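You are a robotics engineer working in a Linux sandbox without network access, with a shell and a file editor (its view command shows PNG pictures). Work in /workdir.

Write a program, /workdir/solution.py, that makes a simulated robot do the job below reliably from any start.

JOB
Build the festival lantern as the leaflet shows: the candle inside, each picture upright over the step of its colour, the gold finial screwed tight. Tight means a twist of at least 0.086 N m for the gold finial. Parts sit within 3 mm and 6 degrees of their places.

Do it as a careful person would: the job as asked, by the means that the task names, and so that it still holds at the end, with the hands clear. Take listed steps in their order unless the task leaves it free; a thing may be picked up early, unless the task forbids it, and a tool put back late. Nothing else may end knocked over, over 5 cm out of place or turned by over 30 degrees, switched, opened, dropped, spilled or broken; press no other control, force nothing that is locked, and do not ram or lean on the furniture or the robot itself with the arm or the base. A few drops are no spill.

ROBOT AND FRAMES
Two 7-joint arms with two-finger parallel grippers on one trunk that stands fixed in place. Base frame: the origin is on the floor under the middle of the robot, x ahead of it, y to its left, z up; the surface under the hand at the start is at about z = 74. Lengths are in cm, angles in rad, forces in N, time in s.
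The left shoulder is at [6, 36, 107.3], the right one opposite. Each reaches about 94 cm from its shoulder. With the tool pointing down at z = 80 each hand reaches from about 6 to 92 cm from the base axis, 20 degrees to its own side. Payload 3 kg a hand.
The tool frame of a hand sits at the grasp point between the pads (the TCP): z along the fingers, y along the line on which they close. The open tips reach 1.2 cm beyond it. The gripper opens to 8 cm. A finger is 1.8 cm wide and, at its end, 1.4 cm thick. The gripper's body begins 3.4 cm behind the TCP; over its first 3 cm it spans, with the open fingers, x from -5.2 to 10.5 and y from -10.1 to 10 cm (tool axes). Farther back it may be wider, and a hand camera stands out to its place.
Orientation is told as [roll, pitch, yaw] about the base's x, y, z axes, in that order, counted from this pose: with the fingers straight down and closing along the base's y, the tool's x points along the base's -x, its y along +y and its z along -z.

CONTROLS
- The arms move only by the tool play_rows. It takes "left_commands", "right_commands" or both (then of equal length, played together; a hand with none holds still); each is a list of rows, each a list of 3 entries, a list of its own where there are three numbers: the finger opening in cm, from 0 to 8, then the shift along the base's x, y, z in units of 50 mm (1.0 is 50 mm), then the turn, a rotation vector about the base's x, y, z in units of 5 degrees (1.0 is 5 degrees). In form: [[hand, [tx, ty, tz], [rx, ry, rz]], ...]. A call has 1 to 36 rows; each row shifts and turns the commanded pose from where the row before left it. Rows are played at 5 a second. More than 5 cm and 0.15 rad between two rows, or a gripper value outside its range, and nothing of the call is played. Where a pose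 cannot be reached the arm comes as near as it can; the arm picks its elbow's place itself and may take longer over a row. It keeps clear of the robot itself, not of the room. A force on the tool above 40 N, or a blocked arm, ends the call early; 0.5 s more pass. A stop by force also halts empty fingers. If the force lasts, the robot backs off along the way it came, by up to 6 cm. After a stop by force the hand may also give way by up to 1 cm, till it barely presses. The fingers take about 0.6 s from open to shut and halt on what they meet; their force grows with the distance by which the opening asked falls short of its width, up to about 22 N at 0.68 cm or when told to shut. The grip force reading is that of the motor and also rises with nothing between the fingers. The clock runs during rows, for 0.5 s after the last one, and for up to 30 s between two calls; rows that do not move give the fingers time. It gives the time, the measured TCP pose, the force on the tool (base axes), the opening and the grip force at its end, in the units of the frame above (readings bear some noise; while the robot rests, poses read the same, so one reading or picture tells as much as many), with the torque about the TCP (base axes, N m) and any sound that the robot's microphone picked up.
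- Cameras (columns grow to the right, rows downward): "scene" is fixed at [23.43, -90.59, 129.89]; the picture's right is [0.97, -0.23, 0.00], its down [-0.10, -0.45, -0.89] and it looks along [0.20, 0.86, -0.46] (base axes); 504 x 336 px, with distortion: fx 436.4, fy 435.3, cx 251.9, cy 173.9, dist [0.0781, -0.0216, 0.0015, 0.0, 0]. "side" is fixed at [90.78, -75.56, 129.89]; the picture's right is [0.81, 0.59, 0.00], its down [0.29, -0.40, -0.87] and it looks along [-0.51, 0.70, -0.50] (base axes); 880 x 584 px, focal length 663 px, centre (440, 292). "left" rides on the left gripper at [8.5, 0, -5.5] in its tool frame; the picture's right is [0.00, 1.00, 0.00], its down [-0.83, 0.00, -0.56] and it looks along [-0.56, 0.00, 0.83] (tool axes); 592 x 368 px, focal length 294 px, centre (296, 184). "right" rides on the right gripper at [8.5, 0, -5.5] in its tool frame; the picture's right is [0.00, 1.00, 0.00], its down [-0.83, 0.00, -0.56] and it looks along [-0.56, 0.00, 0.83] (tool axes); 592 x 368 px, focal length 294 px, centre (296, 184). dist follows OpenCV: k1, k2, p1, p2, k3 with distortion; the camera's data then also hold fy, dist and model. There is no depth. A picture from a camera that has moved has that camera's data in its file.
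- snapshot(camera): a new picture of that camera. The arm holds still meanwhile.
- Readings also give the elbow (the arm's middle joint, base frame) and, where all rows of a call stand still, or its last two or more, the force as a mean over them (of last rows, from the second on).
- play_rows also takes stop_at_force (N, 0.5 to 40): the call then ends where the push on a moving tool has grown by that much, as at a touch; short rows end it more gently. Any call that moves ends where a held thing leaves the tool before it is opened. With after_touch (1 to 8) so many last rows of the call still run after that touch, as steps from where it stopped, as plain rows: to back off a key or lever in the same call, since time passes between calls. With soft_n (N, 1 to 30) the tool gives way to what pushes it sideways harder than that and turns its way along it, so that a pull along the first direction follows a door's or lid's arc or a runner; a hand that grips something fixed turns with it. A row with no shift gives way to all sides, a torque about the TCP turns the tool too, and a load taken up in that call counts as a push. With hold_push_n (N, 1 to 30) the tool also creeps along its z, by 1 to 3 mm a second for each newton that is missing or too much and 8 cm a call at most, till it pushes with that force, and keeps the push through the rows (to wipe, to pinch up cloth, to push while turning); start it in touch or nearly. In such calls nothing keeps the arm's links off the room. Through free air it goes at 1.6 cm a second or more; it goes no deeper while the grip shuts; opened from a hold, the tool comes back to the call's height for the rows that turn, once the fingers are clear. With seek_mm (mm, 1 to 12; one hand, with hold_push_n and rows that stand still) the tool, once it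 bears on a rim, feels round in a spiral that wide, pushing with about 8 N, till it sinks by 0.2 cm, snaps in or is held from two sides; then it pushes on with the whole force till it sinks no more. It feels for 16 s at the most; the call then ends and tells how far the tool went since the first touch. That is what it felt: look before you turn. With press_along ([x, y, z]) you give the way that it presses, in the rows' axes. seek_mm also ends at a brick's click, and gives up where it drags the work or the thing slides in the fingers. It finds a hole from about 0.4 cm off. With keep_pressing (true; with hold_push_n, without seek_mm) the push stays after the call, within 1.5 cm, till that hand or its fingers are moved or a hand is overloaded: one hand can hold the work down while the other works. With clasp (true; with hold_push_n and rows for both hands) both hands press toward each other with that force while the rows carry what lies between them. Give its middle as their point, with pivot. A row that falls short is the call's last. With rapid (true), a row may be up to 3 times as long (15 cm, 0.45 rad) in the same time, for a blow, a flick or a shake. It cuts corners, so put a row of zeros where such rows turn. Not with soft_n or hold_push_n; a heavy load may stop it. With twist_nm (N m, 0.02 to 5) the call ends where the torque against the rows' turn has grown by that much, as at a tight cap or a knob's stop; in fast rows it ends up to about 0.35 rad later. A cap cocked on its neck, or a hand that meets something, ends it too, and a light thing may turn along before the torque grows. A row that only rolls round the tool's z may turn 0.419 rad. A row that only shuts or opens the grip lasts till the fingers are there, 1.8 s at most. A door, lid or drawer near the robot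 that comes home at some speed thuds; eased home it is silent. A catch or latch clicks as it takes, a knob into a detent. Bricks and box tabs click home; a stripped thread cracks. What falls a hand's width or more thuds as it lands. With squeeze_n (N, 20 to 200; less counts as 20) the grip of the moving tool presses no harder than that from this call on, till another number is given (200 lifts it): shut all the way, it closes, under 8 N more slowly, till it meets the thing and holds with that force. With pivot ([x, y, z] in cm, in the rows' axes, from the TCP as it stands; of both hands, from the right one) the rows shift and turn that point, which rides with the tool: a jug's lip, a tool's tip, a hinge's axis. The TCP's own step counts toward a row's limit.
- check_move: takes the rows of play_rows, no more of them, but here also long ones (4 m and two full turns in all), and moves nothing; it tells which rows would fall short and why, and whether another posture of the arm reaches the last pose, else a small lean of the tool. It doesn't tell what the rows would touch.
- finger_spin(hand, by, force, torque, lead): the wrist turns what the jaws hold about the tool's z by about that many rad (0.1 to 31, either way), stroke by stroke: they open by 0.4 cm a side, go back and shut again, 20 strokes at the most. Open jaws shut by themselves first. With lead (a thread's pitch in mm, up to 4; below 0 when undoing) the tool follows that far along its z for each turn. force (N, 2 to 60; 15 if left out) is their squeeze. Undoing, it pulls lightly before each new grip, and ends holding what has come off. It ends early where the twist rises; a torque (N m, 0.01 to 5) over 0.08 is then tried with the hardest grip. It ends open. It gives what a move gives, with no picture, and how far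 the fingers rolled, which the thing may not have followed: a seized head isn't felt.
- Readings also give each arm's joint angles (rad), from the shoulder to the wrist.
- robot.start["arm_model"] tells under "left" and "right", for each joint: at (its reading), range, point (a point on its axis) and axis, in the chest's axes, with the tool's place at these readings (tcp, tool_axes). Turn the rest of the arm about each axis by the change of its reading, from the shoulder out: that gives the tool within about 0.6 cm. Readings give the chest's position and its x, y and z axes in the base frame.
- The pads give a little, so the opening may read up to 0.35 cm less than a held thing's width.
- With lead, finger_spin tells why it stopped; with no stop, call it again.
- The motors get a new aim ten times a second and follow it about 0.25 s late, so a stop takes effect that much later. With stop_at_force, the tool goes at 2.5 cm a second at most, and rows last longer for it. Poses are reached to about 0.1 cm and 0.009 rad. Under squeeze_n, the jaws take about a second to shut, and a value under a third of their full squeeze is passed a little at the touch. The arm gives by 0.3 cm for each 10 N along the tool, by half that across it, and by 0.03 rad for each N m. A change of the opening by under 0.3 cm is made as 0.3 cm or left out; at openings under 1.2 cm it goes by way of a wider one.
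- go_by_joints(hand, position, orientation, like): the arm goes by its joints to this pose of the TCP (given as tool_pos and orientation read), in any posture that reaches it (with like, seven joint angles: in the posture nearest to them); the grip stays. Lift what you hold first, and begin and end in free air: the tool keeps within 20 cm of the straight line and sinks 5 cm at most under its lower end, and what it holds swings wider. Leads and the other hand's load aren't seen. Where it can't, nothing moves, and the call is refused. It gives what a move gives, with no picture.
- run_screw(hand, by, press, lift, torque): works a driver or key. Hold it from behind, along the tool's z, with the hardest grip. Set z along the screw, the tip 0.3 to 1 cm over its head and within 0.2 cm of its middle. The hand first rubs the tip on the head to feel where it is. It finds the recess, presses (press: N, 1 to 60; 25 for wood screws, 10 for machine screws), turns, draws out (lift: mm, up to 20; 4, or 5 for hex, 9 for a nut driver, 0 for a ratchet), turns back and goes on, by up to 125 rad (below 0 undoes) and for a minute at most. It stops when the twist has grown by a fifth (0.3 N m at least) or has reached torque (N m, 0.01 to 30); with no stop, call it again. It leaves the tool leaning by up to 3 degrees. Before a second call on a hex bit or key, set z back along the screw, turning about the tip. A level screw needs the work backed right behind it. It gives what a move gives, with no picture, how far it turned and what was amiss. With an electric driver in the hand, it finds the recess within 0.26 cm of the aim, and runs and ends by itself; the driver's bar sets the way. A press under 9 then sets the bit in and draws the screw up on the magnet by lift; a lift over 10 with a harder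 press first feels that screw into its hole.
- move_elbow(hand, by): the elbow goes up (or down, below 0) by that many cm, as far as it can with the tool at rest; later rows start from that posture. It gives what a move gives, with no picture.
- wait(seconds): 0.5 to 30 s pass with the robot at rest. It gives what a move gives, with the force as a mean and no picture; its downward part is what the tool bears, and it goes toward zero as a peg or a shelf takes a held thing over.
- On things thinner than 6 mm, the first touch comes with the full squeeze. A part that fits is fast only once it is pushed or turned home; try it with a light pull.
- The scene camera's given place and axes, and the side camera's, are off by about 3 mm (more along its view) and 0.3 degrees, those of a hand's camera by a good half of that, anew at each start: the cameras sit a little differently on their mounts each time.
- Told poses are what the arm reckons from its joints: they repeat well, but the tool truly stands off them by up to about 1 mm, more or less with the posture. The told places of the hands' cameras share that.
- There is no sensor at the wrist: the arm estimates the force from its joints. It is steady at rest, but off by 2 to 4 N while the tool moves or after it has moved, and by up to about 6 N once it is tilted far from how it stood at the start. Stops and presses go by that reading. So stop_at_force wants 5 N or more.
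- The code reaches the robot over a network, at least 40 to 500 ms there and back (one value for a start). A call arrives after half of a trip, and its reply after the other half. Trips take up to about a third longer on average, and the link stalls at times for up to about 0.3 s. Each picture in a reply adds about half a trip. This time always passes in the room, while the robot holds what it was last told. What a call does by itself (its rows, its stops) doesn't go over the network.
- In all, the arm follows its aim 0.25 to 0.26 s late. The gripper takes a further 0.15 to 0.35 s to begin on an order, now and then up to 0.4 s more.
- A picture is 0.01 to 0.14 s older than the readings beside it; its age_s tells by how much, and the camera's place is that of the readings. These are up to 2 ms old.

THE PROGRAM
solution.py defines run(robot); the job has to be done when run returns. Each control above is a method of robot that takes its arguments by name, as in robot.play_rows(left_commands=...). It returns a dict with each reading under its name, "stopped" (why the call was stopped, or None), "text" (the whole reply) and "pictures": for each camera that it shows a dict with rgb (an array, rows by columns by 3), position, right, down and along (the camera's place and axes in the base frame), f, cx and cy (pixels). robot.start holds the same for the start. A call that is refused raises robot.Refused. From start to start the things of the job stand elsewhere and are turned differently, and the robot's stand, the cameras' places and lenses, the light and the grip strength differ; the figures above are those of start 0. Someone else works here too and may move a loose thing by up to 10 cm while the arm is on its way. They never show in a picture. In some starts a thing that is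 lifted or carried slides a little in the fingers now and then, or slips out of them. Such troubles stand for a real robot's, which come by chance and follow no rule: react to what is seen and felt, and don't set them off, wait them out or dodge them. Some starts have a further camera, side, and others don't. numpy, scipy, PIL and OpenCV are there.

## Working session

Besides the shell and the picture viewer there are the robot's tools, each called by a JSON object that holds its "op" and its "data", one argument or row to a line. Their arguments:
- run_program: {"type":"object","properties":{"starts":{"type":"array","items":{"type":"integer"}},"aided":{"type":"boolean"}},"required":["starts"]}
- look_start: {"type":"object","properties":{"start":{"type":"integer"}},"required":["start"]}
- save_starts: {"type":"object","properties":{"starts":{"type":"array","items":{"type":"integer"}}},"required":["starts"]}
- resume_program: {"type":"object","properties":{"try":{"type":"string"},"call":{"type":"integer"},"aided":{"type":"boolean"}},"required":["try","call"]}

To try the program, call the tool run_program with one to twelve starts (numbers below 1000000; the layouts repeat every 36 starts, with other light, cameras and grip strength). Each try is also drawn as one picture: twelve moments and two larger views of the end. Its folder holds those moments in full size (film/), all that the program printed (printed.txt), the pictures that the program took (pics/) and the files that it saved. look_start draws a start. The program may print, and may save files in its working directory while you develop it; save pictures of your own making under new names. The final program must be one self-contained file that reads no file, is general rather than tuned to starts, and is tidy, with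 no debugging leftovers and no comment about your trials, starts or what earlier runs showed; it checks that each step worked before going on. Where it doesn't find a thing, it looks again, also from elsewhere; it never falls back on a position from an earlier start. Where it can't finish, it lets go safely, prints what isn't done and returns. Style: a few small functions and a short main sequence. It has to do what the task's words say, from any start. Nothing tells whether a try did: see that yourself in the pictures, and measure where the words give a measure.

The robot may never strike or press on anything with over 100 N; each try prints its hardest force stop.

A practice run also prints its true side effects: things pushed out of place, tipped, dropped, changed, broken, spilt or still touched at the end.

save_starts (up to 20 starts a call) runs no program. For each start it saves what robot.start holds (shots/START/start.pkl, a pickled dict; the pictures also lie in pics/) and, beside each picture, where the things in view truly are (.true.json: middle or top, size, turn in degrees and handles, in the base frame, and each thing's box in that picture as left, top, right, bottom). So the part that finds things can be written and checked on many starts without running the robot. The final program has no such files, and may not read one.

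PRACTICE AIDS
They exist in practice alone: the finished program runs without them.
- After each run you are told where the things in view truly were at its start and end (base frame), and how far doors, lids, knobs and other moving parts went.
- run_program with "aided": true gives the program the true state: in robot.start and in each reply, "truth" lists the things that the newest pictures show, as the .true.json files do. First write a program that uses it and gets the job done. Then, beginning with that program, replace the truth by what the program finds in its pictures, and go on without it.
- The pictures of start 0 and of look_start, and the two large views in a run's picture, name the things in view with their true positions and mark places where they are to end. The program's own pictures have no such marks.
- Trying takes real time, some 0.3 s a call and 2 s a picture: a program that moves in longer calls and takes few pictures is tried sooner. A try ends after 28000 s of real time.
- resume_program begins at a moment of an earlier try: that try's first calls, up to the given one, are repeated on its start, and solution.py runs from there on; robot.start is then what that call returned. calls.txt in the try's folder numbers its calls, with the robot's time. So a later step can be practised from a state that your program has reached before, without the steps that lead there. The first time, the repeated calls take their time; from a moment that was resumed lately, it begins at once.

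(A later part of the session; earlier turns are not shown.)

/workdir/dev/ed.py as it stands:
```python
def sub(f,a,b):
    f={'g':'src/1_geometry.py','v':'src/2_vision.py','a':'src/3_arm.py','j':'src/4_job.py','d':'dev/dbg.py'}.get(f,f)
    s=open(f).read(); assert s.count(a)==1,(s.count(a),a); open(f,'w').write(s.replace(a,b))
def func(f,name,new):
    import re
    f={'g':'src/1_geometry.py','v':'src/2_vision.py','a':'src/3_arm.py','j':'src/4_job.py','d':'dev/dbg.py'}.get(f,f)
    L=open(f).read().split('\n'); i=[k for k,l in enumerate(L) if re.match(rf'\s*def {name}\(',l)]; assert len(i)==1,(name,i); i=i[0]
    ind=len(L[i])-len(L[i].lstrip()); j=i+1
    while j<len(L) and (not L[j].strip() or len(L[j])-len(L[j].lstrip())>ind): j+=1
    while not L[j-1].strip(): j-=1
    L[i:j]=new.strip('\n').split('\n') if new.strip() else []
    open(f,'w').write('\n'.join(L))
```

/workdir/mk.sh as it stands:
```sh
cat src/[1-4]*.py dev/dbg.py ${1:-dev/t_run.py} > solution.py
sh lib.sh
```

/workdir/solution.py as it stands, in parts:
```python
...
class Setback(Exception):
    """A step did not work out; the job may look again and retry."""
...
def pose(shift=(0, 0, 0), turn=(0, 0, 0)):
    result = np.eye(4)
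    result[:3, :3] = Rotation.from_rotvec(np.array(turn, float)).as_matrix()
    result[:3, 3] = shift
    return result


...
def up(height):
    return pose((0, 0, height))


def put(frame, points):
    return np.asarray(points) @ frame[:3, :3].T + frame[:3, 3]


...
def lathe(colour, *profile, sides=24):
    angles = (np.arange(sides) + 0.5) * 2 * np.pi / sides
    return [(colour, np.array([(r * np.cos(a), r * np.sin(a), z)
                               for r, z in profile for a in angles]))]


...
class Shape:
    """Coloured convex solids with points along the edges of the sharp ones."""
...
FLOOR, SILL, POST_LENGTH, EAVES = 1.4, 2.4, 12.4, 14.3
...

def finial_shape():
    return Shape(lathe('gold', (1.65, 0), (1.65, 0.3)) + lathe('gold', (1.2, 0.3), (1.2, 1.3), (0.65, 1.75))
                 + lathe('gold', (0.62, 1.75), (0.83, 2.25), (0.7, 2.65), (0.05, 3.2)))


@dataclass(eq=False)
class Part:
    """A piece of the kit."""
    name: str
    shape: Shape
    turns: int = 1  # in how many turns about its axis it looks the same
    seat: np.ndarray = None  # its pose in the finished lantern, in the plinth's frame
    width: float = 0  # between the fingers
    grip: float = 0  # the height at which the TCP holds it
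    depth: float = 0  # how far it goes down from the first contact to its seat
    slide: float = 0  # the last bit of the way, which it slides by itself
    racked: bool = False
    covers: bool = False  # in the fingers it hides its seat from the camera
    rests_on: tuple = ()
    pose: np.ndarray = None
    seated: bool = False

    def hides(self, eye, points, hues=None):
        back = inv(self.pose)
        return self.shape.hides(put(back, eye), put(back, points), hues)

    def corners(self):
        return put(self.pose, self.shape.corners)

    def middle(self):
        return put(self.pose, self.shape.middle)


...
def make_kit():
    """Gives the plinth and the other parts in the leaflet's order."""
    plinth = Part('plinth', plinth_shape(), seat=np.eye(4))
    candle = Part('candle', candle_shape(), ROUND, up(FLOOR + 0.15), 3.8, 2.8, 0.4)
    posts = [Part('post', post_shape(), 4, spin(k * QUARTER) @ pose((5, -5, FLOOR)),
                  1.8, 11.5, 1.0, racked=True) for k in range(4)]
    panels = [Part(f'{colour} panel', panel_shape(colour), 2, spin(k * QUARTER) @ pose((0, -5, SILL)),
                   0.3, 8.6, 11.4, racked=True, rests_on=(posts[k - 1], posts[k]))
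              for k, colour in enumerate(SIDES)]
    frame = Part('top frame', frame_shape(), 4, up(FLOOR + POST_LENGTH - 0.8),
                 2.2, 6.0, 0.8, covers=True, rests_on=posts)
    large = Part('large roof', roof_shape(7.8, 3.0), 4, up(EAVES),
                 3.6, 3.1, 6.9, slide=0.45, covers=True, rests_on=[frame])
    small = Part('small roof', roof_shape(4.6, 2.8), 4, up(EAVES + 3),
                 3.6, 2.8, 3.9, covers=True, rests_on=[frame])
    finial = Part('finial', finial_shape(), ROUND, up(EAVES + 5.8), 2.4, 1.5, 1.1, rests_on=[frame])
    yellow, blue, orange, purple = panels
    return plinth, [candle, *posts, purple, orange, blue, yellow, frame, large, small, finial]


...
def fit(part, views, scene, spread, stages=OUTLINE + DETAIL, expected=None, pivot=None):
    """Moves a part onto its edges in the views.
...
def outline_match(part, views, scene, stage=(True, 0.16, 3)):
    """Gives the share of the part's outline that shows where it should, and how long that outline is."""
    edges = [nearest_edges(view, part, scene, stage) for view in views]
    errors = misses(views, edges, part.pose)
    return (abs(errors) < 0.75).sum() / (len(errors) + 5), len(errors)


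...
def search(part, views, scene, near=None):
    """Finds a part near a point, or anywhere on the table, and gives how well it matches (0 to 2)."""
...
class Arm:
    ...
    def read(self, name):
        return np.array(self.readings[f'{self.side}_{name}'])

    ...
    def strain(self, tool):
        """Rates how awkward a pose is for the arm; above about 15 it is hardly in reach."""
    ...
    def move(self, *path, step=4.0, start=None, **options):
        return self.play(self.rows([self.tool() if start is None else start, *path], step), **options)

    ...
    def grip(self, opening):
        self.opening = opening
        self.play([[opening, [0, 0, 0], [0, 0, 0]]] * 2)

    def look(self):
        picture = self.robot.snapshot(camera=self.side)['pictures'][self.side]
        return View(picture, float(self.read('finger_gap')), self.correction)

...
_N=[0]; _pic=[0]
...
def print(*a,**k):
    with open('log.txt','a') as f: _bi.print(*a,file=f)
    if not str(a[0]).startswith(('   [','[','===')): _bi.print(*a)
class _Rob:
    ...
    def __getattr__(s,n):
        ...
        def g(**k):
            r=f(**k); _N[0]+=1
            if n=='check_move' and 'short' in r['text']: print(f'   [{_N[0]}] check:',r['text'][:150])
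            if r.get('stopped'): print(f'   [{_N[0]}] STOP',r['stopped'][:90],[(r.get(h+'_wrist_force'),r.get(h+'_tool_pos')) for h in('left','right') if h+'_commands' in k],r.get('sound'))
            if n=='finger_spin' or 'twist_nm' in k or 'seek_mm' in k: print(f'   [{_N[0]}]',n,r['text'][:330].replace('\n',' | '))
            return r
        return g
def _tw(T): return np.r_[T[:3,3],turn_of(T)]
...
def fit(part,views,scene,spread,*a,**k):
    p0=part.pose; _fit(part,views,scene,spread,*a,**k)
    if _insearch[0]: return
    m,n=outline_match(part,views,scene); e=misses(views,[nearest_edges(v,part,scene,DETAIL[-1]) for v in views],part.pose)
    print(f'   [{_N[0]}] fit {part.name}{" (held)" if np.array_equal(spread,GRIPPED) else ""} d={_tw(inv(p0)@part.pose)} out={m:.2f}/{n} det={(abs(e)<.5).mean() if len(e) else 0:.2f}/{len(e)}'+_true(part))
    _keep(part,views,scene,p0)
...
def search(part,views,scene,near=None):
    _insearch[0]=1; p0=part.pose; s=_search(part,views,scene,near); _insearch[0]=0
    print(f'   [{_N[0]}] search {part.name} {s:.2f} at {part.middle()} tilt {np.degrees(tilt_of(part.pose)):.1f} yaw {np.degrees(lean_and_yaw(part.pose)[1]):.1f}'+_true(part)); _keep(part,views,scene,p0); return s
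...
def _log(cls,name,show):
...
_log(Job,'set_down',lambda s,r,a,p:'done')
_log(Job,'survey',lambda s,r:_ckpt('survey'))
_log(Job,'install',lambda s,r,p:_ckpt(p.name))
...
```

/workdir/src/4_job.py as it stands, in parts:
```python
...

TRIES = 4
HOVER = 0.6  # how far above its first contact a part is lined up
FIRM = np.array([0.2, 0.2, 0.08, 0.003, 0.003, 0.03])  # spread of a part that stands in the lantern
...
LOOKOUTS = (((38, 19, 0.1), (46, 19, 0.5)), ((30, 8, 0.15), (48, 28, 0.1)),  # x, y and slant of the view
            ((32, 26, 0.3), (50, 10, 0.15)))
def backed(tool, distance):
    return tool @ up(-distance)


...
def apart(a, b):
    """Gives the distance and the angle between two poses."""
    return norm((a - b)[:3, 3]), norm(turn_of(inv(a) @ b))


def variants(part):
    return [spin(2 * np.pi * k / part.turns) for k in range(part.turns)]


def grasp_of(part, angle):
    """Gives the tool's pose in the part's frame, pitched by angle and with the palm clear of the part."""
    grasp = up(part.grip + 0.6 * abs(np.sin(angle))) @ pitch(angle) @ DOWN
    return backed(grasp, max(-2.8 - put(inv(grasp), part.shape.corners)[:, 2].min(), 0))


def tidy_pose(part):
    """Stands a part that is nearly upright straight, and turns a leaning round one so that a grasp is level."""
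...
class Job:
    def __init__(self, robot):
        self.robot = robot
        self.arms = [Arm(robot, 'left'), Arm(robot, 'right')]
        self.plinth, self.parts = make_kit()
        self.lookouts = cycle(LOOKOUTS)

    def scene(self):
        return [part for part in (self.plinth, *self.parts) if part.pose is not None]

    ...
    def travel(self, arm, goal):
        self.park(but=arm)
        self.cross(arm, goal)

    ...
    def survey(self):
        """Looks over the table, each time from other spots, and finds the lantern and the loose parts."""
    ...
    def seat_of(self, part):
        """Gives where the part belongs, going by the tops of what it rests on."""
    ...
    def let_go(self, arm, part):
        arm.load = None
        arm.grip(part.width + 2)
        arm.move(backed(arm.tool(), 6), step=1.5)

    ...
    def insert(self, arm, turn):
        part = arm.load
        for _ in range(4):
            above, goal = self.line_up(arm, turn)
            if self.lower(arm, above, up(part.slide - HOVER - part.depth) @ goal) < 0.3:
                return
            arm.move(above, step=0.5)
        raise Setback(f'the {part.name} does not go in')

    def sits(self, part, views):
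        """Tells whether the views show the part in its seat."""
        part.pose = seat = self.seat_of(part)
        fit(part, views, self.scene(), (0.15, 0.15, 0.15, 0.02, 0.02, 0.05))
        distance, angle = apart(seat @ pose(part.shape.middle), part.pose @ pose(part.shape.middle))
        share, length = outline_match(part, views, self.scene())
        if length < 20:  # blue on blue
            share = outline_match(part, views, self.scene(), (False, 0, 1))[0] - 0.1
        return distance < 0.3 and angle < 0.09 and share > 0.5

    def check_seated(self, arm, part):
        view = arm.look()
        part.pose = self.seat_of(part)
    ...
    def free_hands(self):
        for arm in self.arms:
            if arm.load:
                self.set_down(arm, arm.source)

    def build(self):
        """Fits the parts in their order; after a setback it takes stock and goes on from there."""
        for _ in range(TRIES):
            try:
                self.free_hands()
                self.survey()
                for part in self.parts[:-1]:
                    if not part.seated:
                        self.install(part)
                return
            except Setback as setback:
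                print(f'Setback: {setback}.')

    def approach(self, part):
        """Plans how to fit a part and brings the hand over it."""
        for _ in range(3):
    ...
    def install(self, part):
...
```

```bash
cd /workdir && cat > dev/e1.py <<'E'
import sys; sys.path.insert(0,'dev')
from ed import *
func('g','finial_shape','''
def finial_shape():
    return Shape(lathe('gold', (1.7, 0), (1.7, 0.3)) + lathe('gold', (1.25, 0.3), (1.25, 1.3), (0.68, 1.75))
                 + lathe('gold', (0.66, 1.75), (0.87, 2.2), (0.72, 2.65), (0.15, 3.2)))
''')
sub('g',"""    racked: bool = False
""","""    thread: float = 0  # the last bit of the way, which it is screwed down
    racked: bool = False
""")
sub('g',"up(EAVES + 5.8), 2.4, 1.5, 1.1, rests_on=[frame])","up(EAVES + 5.8), 2.5, 1.5, 1.1, thread=0.5, rests_on=[frame])")
func('j','pick','''
    def enclose(self, arm, part, grasp):
        """Goes down round the part, makes sure that it is still there and centres the fingers on it."""
        self.travel(arm, backed(part.pose @ grasp, 6))
        arm.grip(part.width + 2)
        tool = arm.tool()
        for attempt in range(4):
            arm.move(part.pose @ grasp, start=tool, step=0.4, stop_at_force=10)
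            view = arm.look()
            tool = view.tool
            fit(part, [view], self.scene(), FIRM)
            if outline_match(part, [view], self.scene())[0] < 0.5:
                break
            tidy_pose(part)
            if (abs((inv(tool) @ part.pose @ grasp)[:3, 3]) < (0.2, 0.06 + 0.04 * attempt, 0.2)).all():
                return
        self.let_go(arm, part)
        raise Setback(f'the fingers do not get round the {part.name}')

    def pick(self, arm, part, grasp):
        self.enclose(arm, part, grasp)
        arm.grip(0)
        if abs(arm.read('finger_gap') - part.width) > min(0.4, 0.7 * part.width):
            self.let_go(arm, part)
            raise Setback(f'the fingers missed the {part.name}')
        arm.load, arm.source, arm.grasp, arm.hold = part, part.pose, grasp, inv(grasp)
        arm.move(up(2) @ arm.tool(), step=0.7)
''')
sub('j',"up(part.slide - HOVER - part.depth) @ goal","up(part.slide + part.thread - HOVER - part.depth) @ goal")
func('j','sits','''
    def sits(self, part, views):
        """Tells whether the views show the part in its seat, or somewhere on its thread."""
        play = part.thread / 2
        part.pose = seat = up(play) @ self.seat_of(part)
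        fit(part, views, self.scene(), (0.15, 0.15, 0.15 + play, 0.02, 0.02, 0.05))
        x, y, z = part.middle() - put(seat, part.shape.middle)
        share, length = outline_match(part, views, self.scene())
        if length < 20:  # blue on blue
            share = outline_match(part, views, self.scene(), (False, 0, 1))[0] - 0.1
        return norm((x, y, max(abs(z) - play, 0))) < 0.3 and apart(seat, part.pose)[1] < 0.09 and share > 0.5
''')
func('j','build','''
    def build(self):
        """Fits the parts in their order; after a setback it takes stock and goes on from there."""
        for _ in range(TRIES):
            try:
                self.free_hands()
                self.survey()
                for part in self.parts:
                    if not part.seated:
                        self.install(part)
                self.tighten(self.parts[-1])
                return
            except (Setback, self.robot.Refused) as setback:
                print(f'Setback: {setback}.')
''')
s=open('src/4_job.py').read()
s+='''
    def tighten(self, finial):
        """Screws the finial down till the twist rises, and makes sure that it has come home."""
        arm, grasp = min(product(self.arms, (turn @ grasp_of(finial, 0) for turn in variants(finial))),
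                         key=lambda option: option[0].strain(finial.pose @ option[1]))
        if not self.sits(finial, self.look_from_two_sides(arm, backed(finial.pose @ grasp, 5))):
            raise Setback('the finial is not on its stud')
        tidy_pose(finial)
        self.enclose(arm, finial, grasp)
        stopped = None
        for _ in range(5):
            stopped = stopped or arm.screw(TWIST)
        self.let_go(arm, finial)
        if 'twist' not in (stopped or ''):
            raise Setback('the finial does not get tight')
        views = self.look_from_two_sides(arm, arm.tool())
        if not self.sits(finial, views) or (finial.pose - self.seat_of(finial))[2, 3] > 0.3:
            raise Setback('the finial has not come home')
        self.tight = True
'''
open('src/4_job.py','w').write(s)
func('j','locate','''
    def look_from_two_sides(self, arm, hover):
        views = []
        for tool in (up(2) @ hover @ pose((0, -7 * arm.sign, 0)), hover):
            self.travel(arm, tool)
            views.append(arm.look())
        return views

    def locate(self, arm, part, hover):
        """Measures a loose part from beside and from where the hand hovers; tells if it lies as was thought."""
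        before = part.pose
        if search(part, self.look_from_two_sides(arm, hover), self.scene(), part.middle()) < 0.9:
            raise Setback(f'the {part.name} is not where it was')
        tidy_pose(part)
        part.pose = min((part.pose @ turn for turn in variants(part)), key=lambda frame: apart(frame, before)[1])
        distance, angle = apart(part.pose, before)
        return distance < 0.8 and angle < 0.3
''')
sub('j',"TRIES = 4\n","TRIES = 8\nTWIST = 0.15  # N m, safely over the 0.086 that count as tight\n")
sub('j',"        self.lookouts = cycle(LOOKOUTS)\n","        self.lookouts = cycle(LOOKOUTS)\n        self.tight = False\n")
sub('a',"    def look(self):",'''    def screw(self, twist):
        """Turns what stands between the fingers clockwise, stroke by stroke; gives why it stopped, if it did."""
        self.readings = self.robot.finger_spin(hand=self.side, by=25, force=15, torque=twist, lead=1)
        return self.readings['stopped']

    def look(self):''')
sub('d',"_log(Job,'survey'","_log(Job,'tighten',lambda s,r,p:f'tight {_tw(inv(s.seat_of(p))@p.pose)}')\n_log(Job,'survey'")
sub('d',"print(f'   [{_N[0]}]',n,r['text'][:330].replace('\\n',' | '))","print(f'[{_N[0]}]',n,r.get('stopped'),r.get('fingers rolled'),r.get('strokes'),[r.get(k['hand']+x) for x in('_tool_pos','_wrist_force')] if 'hand' in k else '')")
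E
python dev/e1.py && sh mk.sh && python -c "import ast;ast.parse(open('solution.py').read())"
```

```text
(no output)
```

{"op": "run_program", "data": {
  "starts": [0,2,3,5],
  "aided": true
}}

```text
start 0: the program ran to its end; ended at 892 s after 477 calls; force stops 0; side effects: none; picture: runs/030_start0/film.png
truly, at the start (base frame, cm): lantern plinth middle [48.5, -6.2, 76.4], turned -90.0 degrees; battery candle middle [27.1, 20.7, 77.8], turned -80.0 degrees; lantern post middle [33.5, 26.3, 81.4], turned -90.0 degrees; lantern post middle [33.5, 20.3, 81.4], turned -90.0 degrees; lantern post middle [33.5, 14.3, 81.4], turned -90.0 degrees; lantern post middle [33.5, 8.3, 81.4], turned -90.0 degrees; yellow picture panel middle [32.5, -22.2, 80.4], turned 0.0 degrees; blue picture panel middle [32.5, -27.8, 80.4], turned 0.0 degrees; orange picture panel middle [32.5, -33.4, 80.4], turned 0.0 degrees; purple picture panel middle [32.5, -39.0, 80.4], turned 0.0 degrees; top frame middle [50.5, 15.9, 79.3], turned 41.0 degrees; large roof middle [54.3, -27.9, 76.7], turned 132.0 degrees; small roof middle [51.2, 33.2, 76.2], turned -78.0 degrees; gold finial middle [24.1, -8.9, 76.2], turned 64.0 degrees; green craft board middle [42.5, -6.2, 75.3], turned -90.0 degrees; lantern leaflet middle [78.1, 18.6, 87.3], turned -82.0 degrees
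truly, at the end (base frame, cm): lantern plinth middle [48.5, -6.2, 76.4], turned -90.0 degrees; battery candle middle [48.6, -6.2, 79.4], turned 10.0 degrees; lantern post middle [43.6, -11.2, 82.8], turned -89.0 degrees; lantern post middle [53.5, -1.2, 82.8], turned -91.0 degrees; lantern post middle [43.5, -1.2, 82.8], turned -90.0 degrees; lantern post middle [53.5, -11.2, 82.8], turned -91.0 degrees; yellow picture panel middle [43.5, -6.2, 82.8], turned 90.0 degrees; blue picture panel middle [48.5, -11.2, 82.8], turned 0.0 degrees; orange picture panel middle [53.5, -6.1, 82.8], turned 90.0 degrees; purple picture panel middle [48.5, -1.1, 82.8], turned 0.0 degrees; top frame middle [48.5, -6.2, 92.4], turned 0.0 degrees; large roof middle [48.6, -6.2, 91.1], turned 180.0 degrees; small roof middle [48.6, -6.2, 94.0], turned -90.0 degrees; gold finial middle [30.5, -15.9, 76.3], turned 150.0 degrees; green craft board middle [42.5, -6.2, 75.3], turned -90.0 degrees
Setback: the post left the fingers.
Setback: the orange panel is not to be seen.
Setback: the fingers do not get round the blue panel.
Setback: the fingers do not get round the blue panel.
Setback: the fingers do not get round the blue panel.
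Setback: the lantern is not to be seen.
Setback: the small roof is not to be seen.
Setback: the finial left the fingers.

start 2: the program ran to its end; ended at 689 s after 352 calls; force stops 1, the hardest at 53 N; side effects: none; picture: runs/030_start2/film.png
truly, at the start (base frame, cm): lantern plinth middle [64.8, -4.6, 76.4], turned 107.0 degrees; battery candle middle [46.9, 0.1, 77.8], turned -51.0 degrees; lantern post middle [52.6, 31.9, 81.4], turned -89.0 degrees; lantern post middle [52.7, 25.9, 81.4], turned -89.0 degrees; lantern post middle [52.8, 19.9, 81.4], turned -89.0 degrees; lantern post middle [52.9, 13.9, 81.4], turned -89.0 degrees; yellow picture panel middle [52.3, -16.6, 80.4], turned 1.0 degrees; blue picture panel middle [52.4, -22.2, 80.4], turned 1.0 degrees; orange picture panel middle [52.5, -27.8, 80.4], turned 1.0 degrees; purple picture panel middle [52.5, -33.4, 80.4], turned 1.0 degrees; top frame middle [66.8, 15.5, 79.3], turned -179.0 degrees; large roof middle [72.8, -30.7, 76.7], turned -108.0 degrees; small roof middle [73.1, 37.6, 76.5], turned 33.0 degrees; gold finial middle [43.9, -28.7, 76.2], turned 138.0 degrees; green craft board middle [62.1, -0.4, 75.3], turned -89.0 degrees; lantern leaflet middle [97.5, 22.4, 87.3], turned -78.0 degrees
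truly, at the end (base frame, cm): lantern plinth middle [64.8, -4.6, 76.4], turned 107.0 degrees; battery candle middle [64.8, -4.5, 79.4], turned -76.0 degrees; lantern post middle [58.6, -1.3, 82.8], turned -75.0 degrees; lantern post middle [68.2, 1.7, 82.8], turned -73.0 degrees; lantern post middle [61.5, -10.8, 82.8], turned -73.0 degrees; lantern post middle [71.1, -7.9, 82.8], turned -74.0 degrees; yellow picture panel middle [69.7, -3.2, 82.8], turned 107.0 degrees; blue picture panel middle [63.3, 0.2, 82.8], turned 16.0 degrees; orange picture panel middle [60.0, -6.0, 82.8], turned 107.0 degrees; purple picture panel middle [66.2, -9.4, 82.8], turned 16.0 degrees; top frame middle [64.8, -4.6, 92.4], turned -163.0 degrees; large roof middle [64.8, -4.6, 91.1], turned -73.0 degrees; small roof middle [64.8, -4.6, 94.0], turned 17.0 degrees; gold finial middle [64.8, -4.6, 97.0], turned -129.0 degrees; green craft board middle [62.1, -0.4, 75.3], turned -89.0 degrees

start 3: the program ran to its end; ended at 578 s after 320 calls; force stops 0; side effects: none; picture: runs/030_start3/film.png
truly, at the start (base frame, cm): lantern plinth middle [47.8, -6.0, 76.4], turned -90.0 degrees; battery candle middle [26.3, -5.5, 77.8], turned -118.0 degrees; lantern post middle [32.8, 26.5, 81.4], turned -90.0 degrees; lantern post middle [32.8, 20.5, 81.4], turned -90.0 degrees; lantern post middle [32.8, 14.5, 81.4], turned -90.0 degrees; lantern post middle [32.8, 8.5, 81.4], turned -90.0 degrees; yellow picture panel middle [31.9, -22.0, 80.4], turned 0.0 degrees; blue picture panel middle [31.9, -27.6, 80.4], turned 0.0 degrees; orange picture panel middle [31.9, -33.2, 80.4], turned 0.0 degrees; purple picture panel middle [31.9, -38.8, 80.4],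 turned 0.0 degrees; top frame middle [50.3, 11.8, 79.3], turned -90.0 degrees; large roof middle [48.3, -26.9, 76.7], turned 29.0 degrees; small roof middle [48.8, 25.9, 76.6], turned 81.0 degrees; gold finial middle [28.7, 3.6, 76.8], turned -117.0 degrees; lantern leaflet middle [80.1, 17.1, 87.3], turned -86.0 degrees; green craft board middle [41.8, -6.0, 75.3], turned -90.0 degrees
truly, at the end (base frame, cm): lantern plinth middle [47.8, -6.0, 76.4], turned -90.0 degrees; battery candle middle [47.9, -6.1, 79.4], turned -85.0 degrees; lantern post middle [42.8, -11.0, 82.8], turned -88.0 degrees; lantern post middle [52.8, -11.0, 82.8], turned -92.0 degrees; lantern post middle [42.8, -1.0, 82.8], turned -90.0 degrees; lantern post middle [52.9, -0.9, 82.8], turned -89.0 degrees; yellow picture panel middle [31.6, -21.5, 80.4], turned 0.0 degrees; blue picture panel middle [47.8, -10.9, 82.8], turned 0.0 degrees; orange picture panel middle [52.9, -6.0, 82.8], turned 90.0 degrees; purple picture panel middle [47.8, -0.9, 82.8], turned -179.0 degrees; top frame middle [50.3, 11.8, 79.3], turned -90.0 degrees; large roof middle [48.3, -26.9, 76.7], turned 29.0 degrees; small roof middle [48.8, 25.9, 76.6], turned 81.0 degrees; gold finial middle [28.7, 3.6, 76.8], turned -117.0 degrees
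Setback: the yellow panel left the fingers.
Setback: the yellow panel is not where it was.
Setback: the yellow panel is not where it was.
Setback: the left arm was stopped on its way.
Setback: the left arm was stopped on its way.
Setback: the yellow panel is not where it was.
Setback: the left arm was stopped on its way.
Setback: the left arm was stopped on its way.

start 5: the program ran to its end; ended at 605 s after 336 calls; force stops 0; side effects: none; picture: runs/030_start5/film.png
truly, at the start (base frame, cm): lantern plinth middle [62.5, -4.7, 76.4], turned 93.0 degrees; battery candle middle [42.9, -23.6, 77.1], turned -12.0 degrees; lantern post middle [54.2, 30.8, 81.4], turned -91.0 degrees; lantern post middle [54.1, 24.8, 81.4], turned -91.0 degrees; lantern post middle [54.0, 18.8, 81.4], turned -91.0 degrees; lantern post middle [53.9, 12.8, 81.4], turned -91.0 degrees; yellow picture panel middle [52.3, -17.7, 80.4], turned -1.0 degrees; blue picture panel middle [52.2, -23.3, 80.4], turned -1.0 degrees; orange picture panel middle [52.1, -28.9, 80.4], turned -1.0 degrees; purple picture panel middle [52.0, -34.5, 80.4], turned -1.0 degrees; top frame middle [69.0, 13.4, 79.3], turned -1.0 degrees; large roof middle [74.0, -26.0, 76.7], turned 13.0 degrees; small roof middle [71.1, 36.5, 76.4], turned 158.0 degrees; gold finial middle [46.9, 3.0, 76.8], turned 61.0 degrees; green craft board middle [62.6, -1.8, 75.3], turned -91.0 degrees; lantern leaflet middle [98.8, 23.0, 87.3], turned -74.0 degrees
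truly, at the end (base frame, cm): lantern plinth middle [62.5, -4.7, 76.4], turned 93.0 degrees; battery candle middle [62.5, -4.7, 79.4], turned 22.0 degrees; lantern post middle [57.2, 0.0, 82.8], turned -86.0 degrees; lantern post middle [67.3, 0.5, 82.8], turned -87.0 degrees; lantern post middle [57.8, -10.0, 82.8], turned -88.0 degrees; lantern post middle [73.5, -9.3, 77.5], turned -86.0 degrees; yellow picture panel middle [52.2, -17.2, 80.4], turned -1.0 degrees; blue picture panel middle [62.3, 0.3, 82.8], turned 3.0 degrees; orange picture panel middle [57.5, -5.1, 82.8], turned 93.0 degrees; purple picture panel middle [62.8, -9.7, 82.8], turned 3.0 degrees; top frame middle [69.0, 13.4, 79.3], turned -1.0 degrees; large roof middle [74.0, -26.0, 76.7], turned 13.0 degrees; small roof middle [71.1, 36.6, 76.4], turned 158.0 degrees; gold finial middle [46.9, 3.0, 76.8], turned 61.0 degrees; green craft board middle [62.6, -1.8, 75.3], turned -91.0 degrees
Setback: a post is out of its place.
Setback: the fingers do not get round the yellow panel.
Setback: the yellow panel is not to be seen.
Setback: the fingers do not get round the yellow panel.
Setback: the yellow panel is not where it was.
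Setback: the fingers do not get round the yellow panel.
Setback: the yellow panel is not where it was.
Setback: the yellow panel is not where it was.
```

```bash
cd /workdir && for s in 0 2 3 5; do echo "=========== $s"; grep -nE 'SETBACK|Setback|STOP|finger_spin|tight|checkpoint' runs/030_start$s/log.txt | cut -c1-200; done
```

```text
=========== 0
18:=== checkpoint 14 survey
33:=== checkpoint 36 candle
48:=== checkpoint 58 post
62:=== checkpoint 78 post
68:   [91] STOP stopped in row 6 (right hand): the held thing left the tool; the commanded pose is now the [([-0.2, 0.4, -0.8], [35.07, 18.64, 100.84])] None
69:[91] line_up SETBACK the post left the fingers
70:[91] install SETBACK the post left the fingers
71:Setback: the post left the fingers.
84:=== checkpoint 101 survey
99:=== checkpoint 123 post
115:=== checkpoint 148 post
138:=== checkpoint 173 purple panel
139:[173] install SETBACK the orange panel is not to be seen
140:Setback: the orange panel is not to be seen.
150:=== checkpoint 183 survey
165:   [204] STOP stopped in row 16 (right hand): the force on the tool changed by as much as was asked; the [([1.2, 0.8, -0.9], [53.45, -6.2, 86.23])] None
172:=== checkpoint 207 orange panel
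179:[233] pick SETBACK the fingers do not get round the blue panel
180:[233] install SETBACK the fingers do not get round the blue panel
181:Setback: the fingers do not get round the blue panel.
190:=== checkpoint 242 survey
197:[268] pick SETBACK the fingers do not get round the blue panel
198:[268] install SETBACK the fingers do not get round the blue panel
199:Setback: the fingers do not get round the blue panel.
208:=== checkpoint 277 survey
211:   [288] STOP stopped in row 10 (left hand): the force on the tool changed by as much as was asked; the  [([-1.0, 0.0, 0.6], [32.18, -26.85, 86.84])] None
215:[295] pick SETBACK the fingers do not get round the blue panel
216:[295] install SETBACK the fingers do not get round the blue panel
217:Setback: the fingers do not get round the blue panel.
219:[305] survey SETBACK the lantern is not to be seen
220:Setback: the lantern is not to be seen.
229:=== checkpoint 316 survey
253:=== checkpoint 348 blue panel
277:=== checkpoint 374 yellow panel
299:=== checkpoint 402 top frame
316:=== checkpoint 427 large roof
317:[427] install SETBACK the small roof is not to be seen
318:Setback: the small roof is not to be seen.
323:=== checkpoint 437 survey
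340:=== checkpoint 462 small roof
347:   [477] STOP stopped in row 6 (left hand): the held thing left the tool; the commanded pose is now the  [([-0.7, 0.4, -0.9], [24.15, -8.82, 93.07])] None
348:[477] line_up SETBACK the finial left the fingers
349:[477] install SETBACK the finial left the fingers
350:Setback: the finial left the fingers.
=========== 2
18:=== checkpoint 14 survey
32:=== checkpoint 34 candle
47:=== checkpoint 57 post
63:=== checkpoint 83 post
77:=== checkpoint 103 post
91:=== checkpoint 124 post
115:=== checkpoint 150 purple panel
139:=== checkpoint 176 orange panel
162:=== checkpoint 202 blue panel
182:=== checkpoint 224 yellow panel
200:=== checkpoint 253 top frame
218:=== checkpoint 284 large roof
234:=== checkpoint 307 small roof
241:   [325] STOP stopped in row 1 (right hand): the force on the tool passed its limit at 53 N (the reading [([-1.2, -0.4, 5.0], [43.92, -28.63, 76.37])] None
252:=== checkpoint 335 finial
255:[344] finger_spin None 18.326 7 [[64.84, -4.46, 97.26], [0.4, -0.6, -0.8]]
256:[345] finger_spin None 15.708 6 [[64.67, -4.58, 97.09], [0.8, -0.3, -1.1]]
257:   [346] STOP the twist at the wrist rose to the torque asked for [] None
258:[346] finger_spin the twist at the wrist rose to the torque asked for 3.648 4 [[64.6, -4.55, 97.08], [-0.1, -0.9, -1.0]]
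260:[352] tighten tight [ 0.101  0.136  0.099  0.006 -0.006 -0.008]
=========== 3
18:=== checkpoint 14 survey
34:=== checkpoint 39 candle
51:=== checkpoint 72 post
63:   [93] STOP stopped in row 5 (right hand): the force on the tool changed by as much as was asked; the  [([-0.8, 0.7, -0.9], [52.88, -10.89, 89.62])] None
74:=== checkpoint 110 post
89:=== checkpoint 133 post
104:=== checkpoint 156 post
128:=== checkpoint 182 purple panel
152:=== checkpoint 208 orange panel
172:=== checkpoint 231 blue panel
179:   [246] STOP stopped in row 5 (left hand): the held thing left the tool; the commanded pose is now the  [([0.2, -2.3, 1.1], [31.81, -21.95, 96.9])] None
180:[246] line_up SETBACK the yellow panel left the fingers
181:[246] install SETBACK the yellow panel left the fingers
182:Setback: the yellow panel left the fingers.
190:=== checkpoint 255 survey
193:[261] install SETBACK the yellow panel is not where it was
194:Setback: the yellow panel is not where it was.
202:=== checkpoint 270 survey
205:[276] install SETBACK the yellow panel is not where it was
206:Setback: the yellow panel is not where it was.
207:   [282] STOP stopped in row 8 (left hand): the arm was blocked; the commanded pose is now the measured  [([-1.0, -1.7, -0.1], [48.36, 37.13, 116.97])] None
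208:[282] survey SETBACK the left arm was stopped on its way
209:Setback: the left arm was stopped on its way.
217:=== checkpoint 291 survey
219:   [294] STOP stopped in row 6 (left hand): the arm was blocked; the commanded pose is now the measured  [([2.5, -1.3, -0.1], [46.03, 31.82, 117.09])] None
220:[294] install SETBACK the left arm was stopped on its way
221:Setback: the left arm was stopped on its way.
229:=== checkpoint 303 survey
232:[309] install SETBACK the yellow panel is not where it was
233:Setback: the yellow panel is not where it was.
234:   [315] STOP stopped in row 7 (left hand): the arm was blocked (forearm on something outside); the comm [([2.0, -2.3, -0.4], [49.87, 32.18, 116.71])] None
235:[315] survey SETBACK the left arm was stopped on its way
236:Setback: the left arm was stopped on its way.
237:   [320] STOP stopped in row 8 (left hand): the arm was blocked (forearm on something outside); the comm [([0.3, -1.9, -1.0], [48.26, 37.26, 116.88])] None
238:[320] survey SETBACK the left arm was stopped on its way
239:Setback: the left arm was stopped on its way.
=========== 5
18:=== checkpoint 14 survey
32:=== checkpoint 34 candle
47:=== checkpoint 59 post
62:=== checkpoint 81 post
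77:=== checkpoint 103 post
92:=== checkpoint 126 post
116:=== checkpoint 152 purple panel
136:=== checkpoint 174 orange panel
159:=== checkpoint 198 blue panel
168:[212] line_up SETBACK a post is out of its place
169:[212] install SETBACK a post is out of its place
170:Setback: a post is out of its place.
172:   [216] STOP stopped in row 9 (right hand): the force on the tool changed by as much as was asked; the  [([1.2, 1.2, 1.2], [52.1, -17.72, 85.24])] None
182:=== checkpoint 228 survey
186:[239] pick SETBACK the fingers do not get round the yellow panel
187:[239] install SETBACK the fingers do not get round the yellow panel
188:Setback: the fingers do not get round the yellow panel.
196:=== checkpoint 249 survey
197:[249] install SETBACK the yellow panel is not to be seen
198:Setback: the yellow panel is not to be seen.
206:=== checkpoint 259 survey
210:[270] pick SETBACK the fingers do not get round the yellow panel
211:[270] install SETBACK the fingers do not get round the yellow panel
212:Setback: the fingers do not get round the yellow panel.
220:=== checkpoint 280 survey
223:[285] install SETBACK the yellow panel is not where it was
224:Setback: the yellow panel is not where it was.
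232:=== checkpoint 295 survey
236:[306] pick SETBACK the fingers do not get round the yellow panel
237:[306] install SETBACK the fingers do not get round the yellow panel
238:Setback: the fingers do not get round the yellow panel.
246:=== checkpoint 316 survey
249:[321] install SETBACK the yellow panel is not where it was
250:Setback: the yellow panel is not where it was.
258:=== checkpoint 331 survey
261:[336] install SETBACK the yellow panel is not where it was
262:Setback: the yellow panel is not where it was.
```

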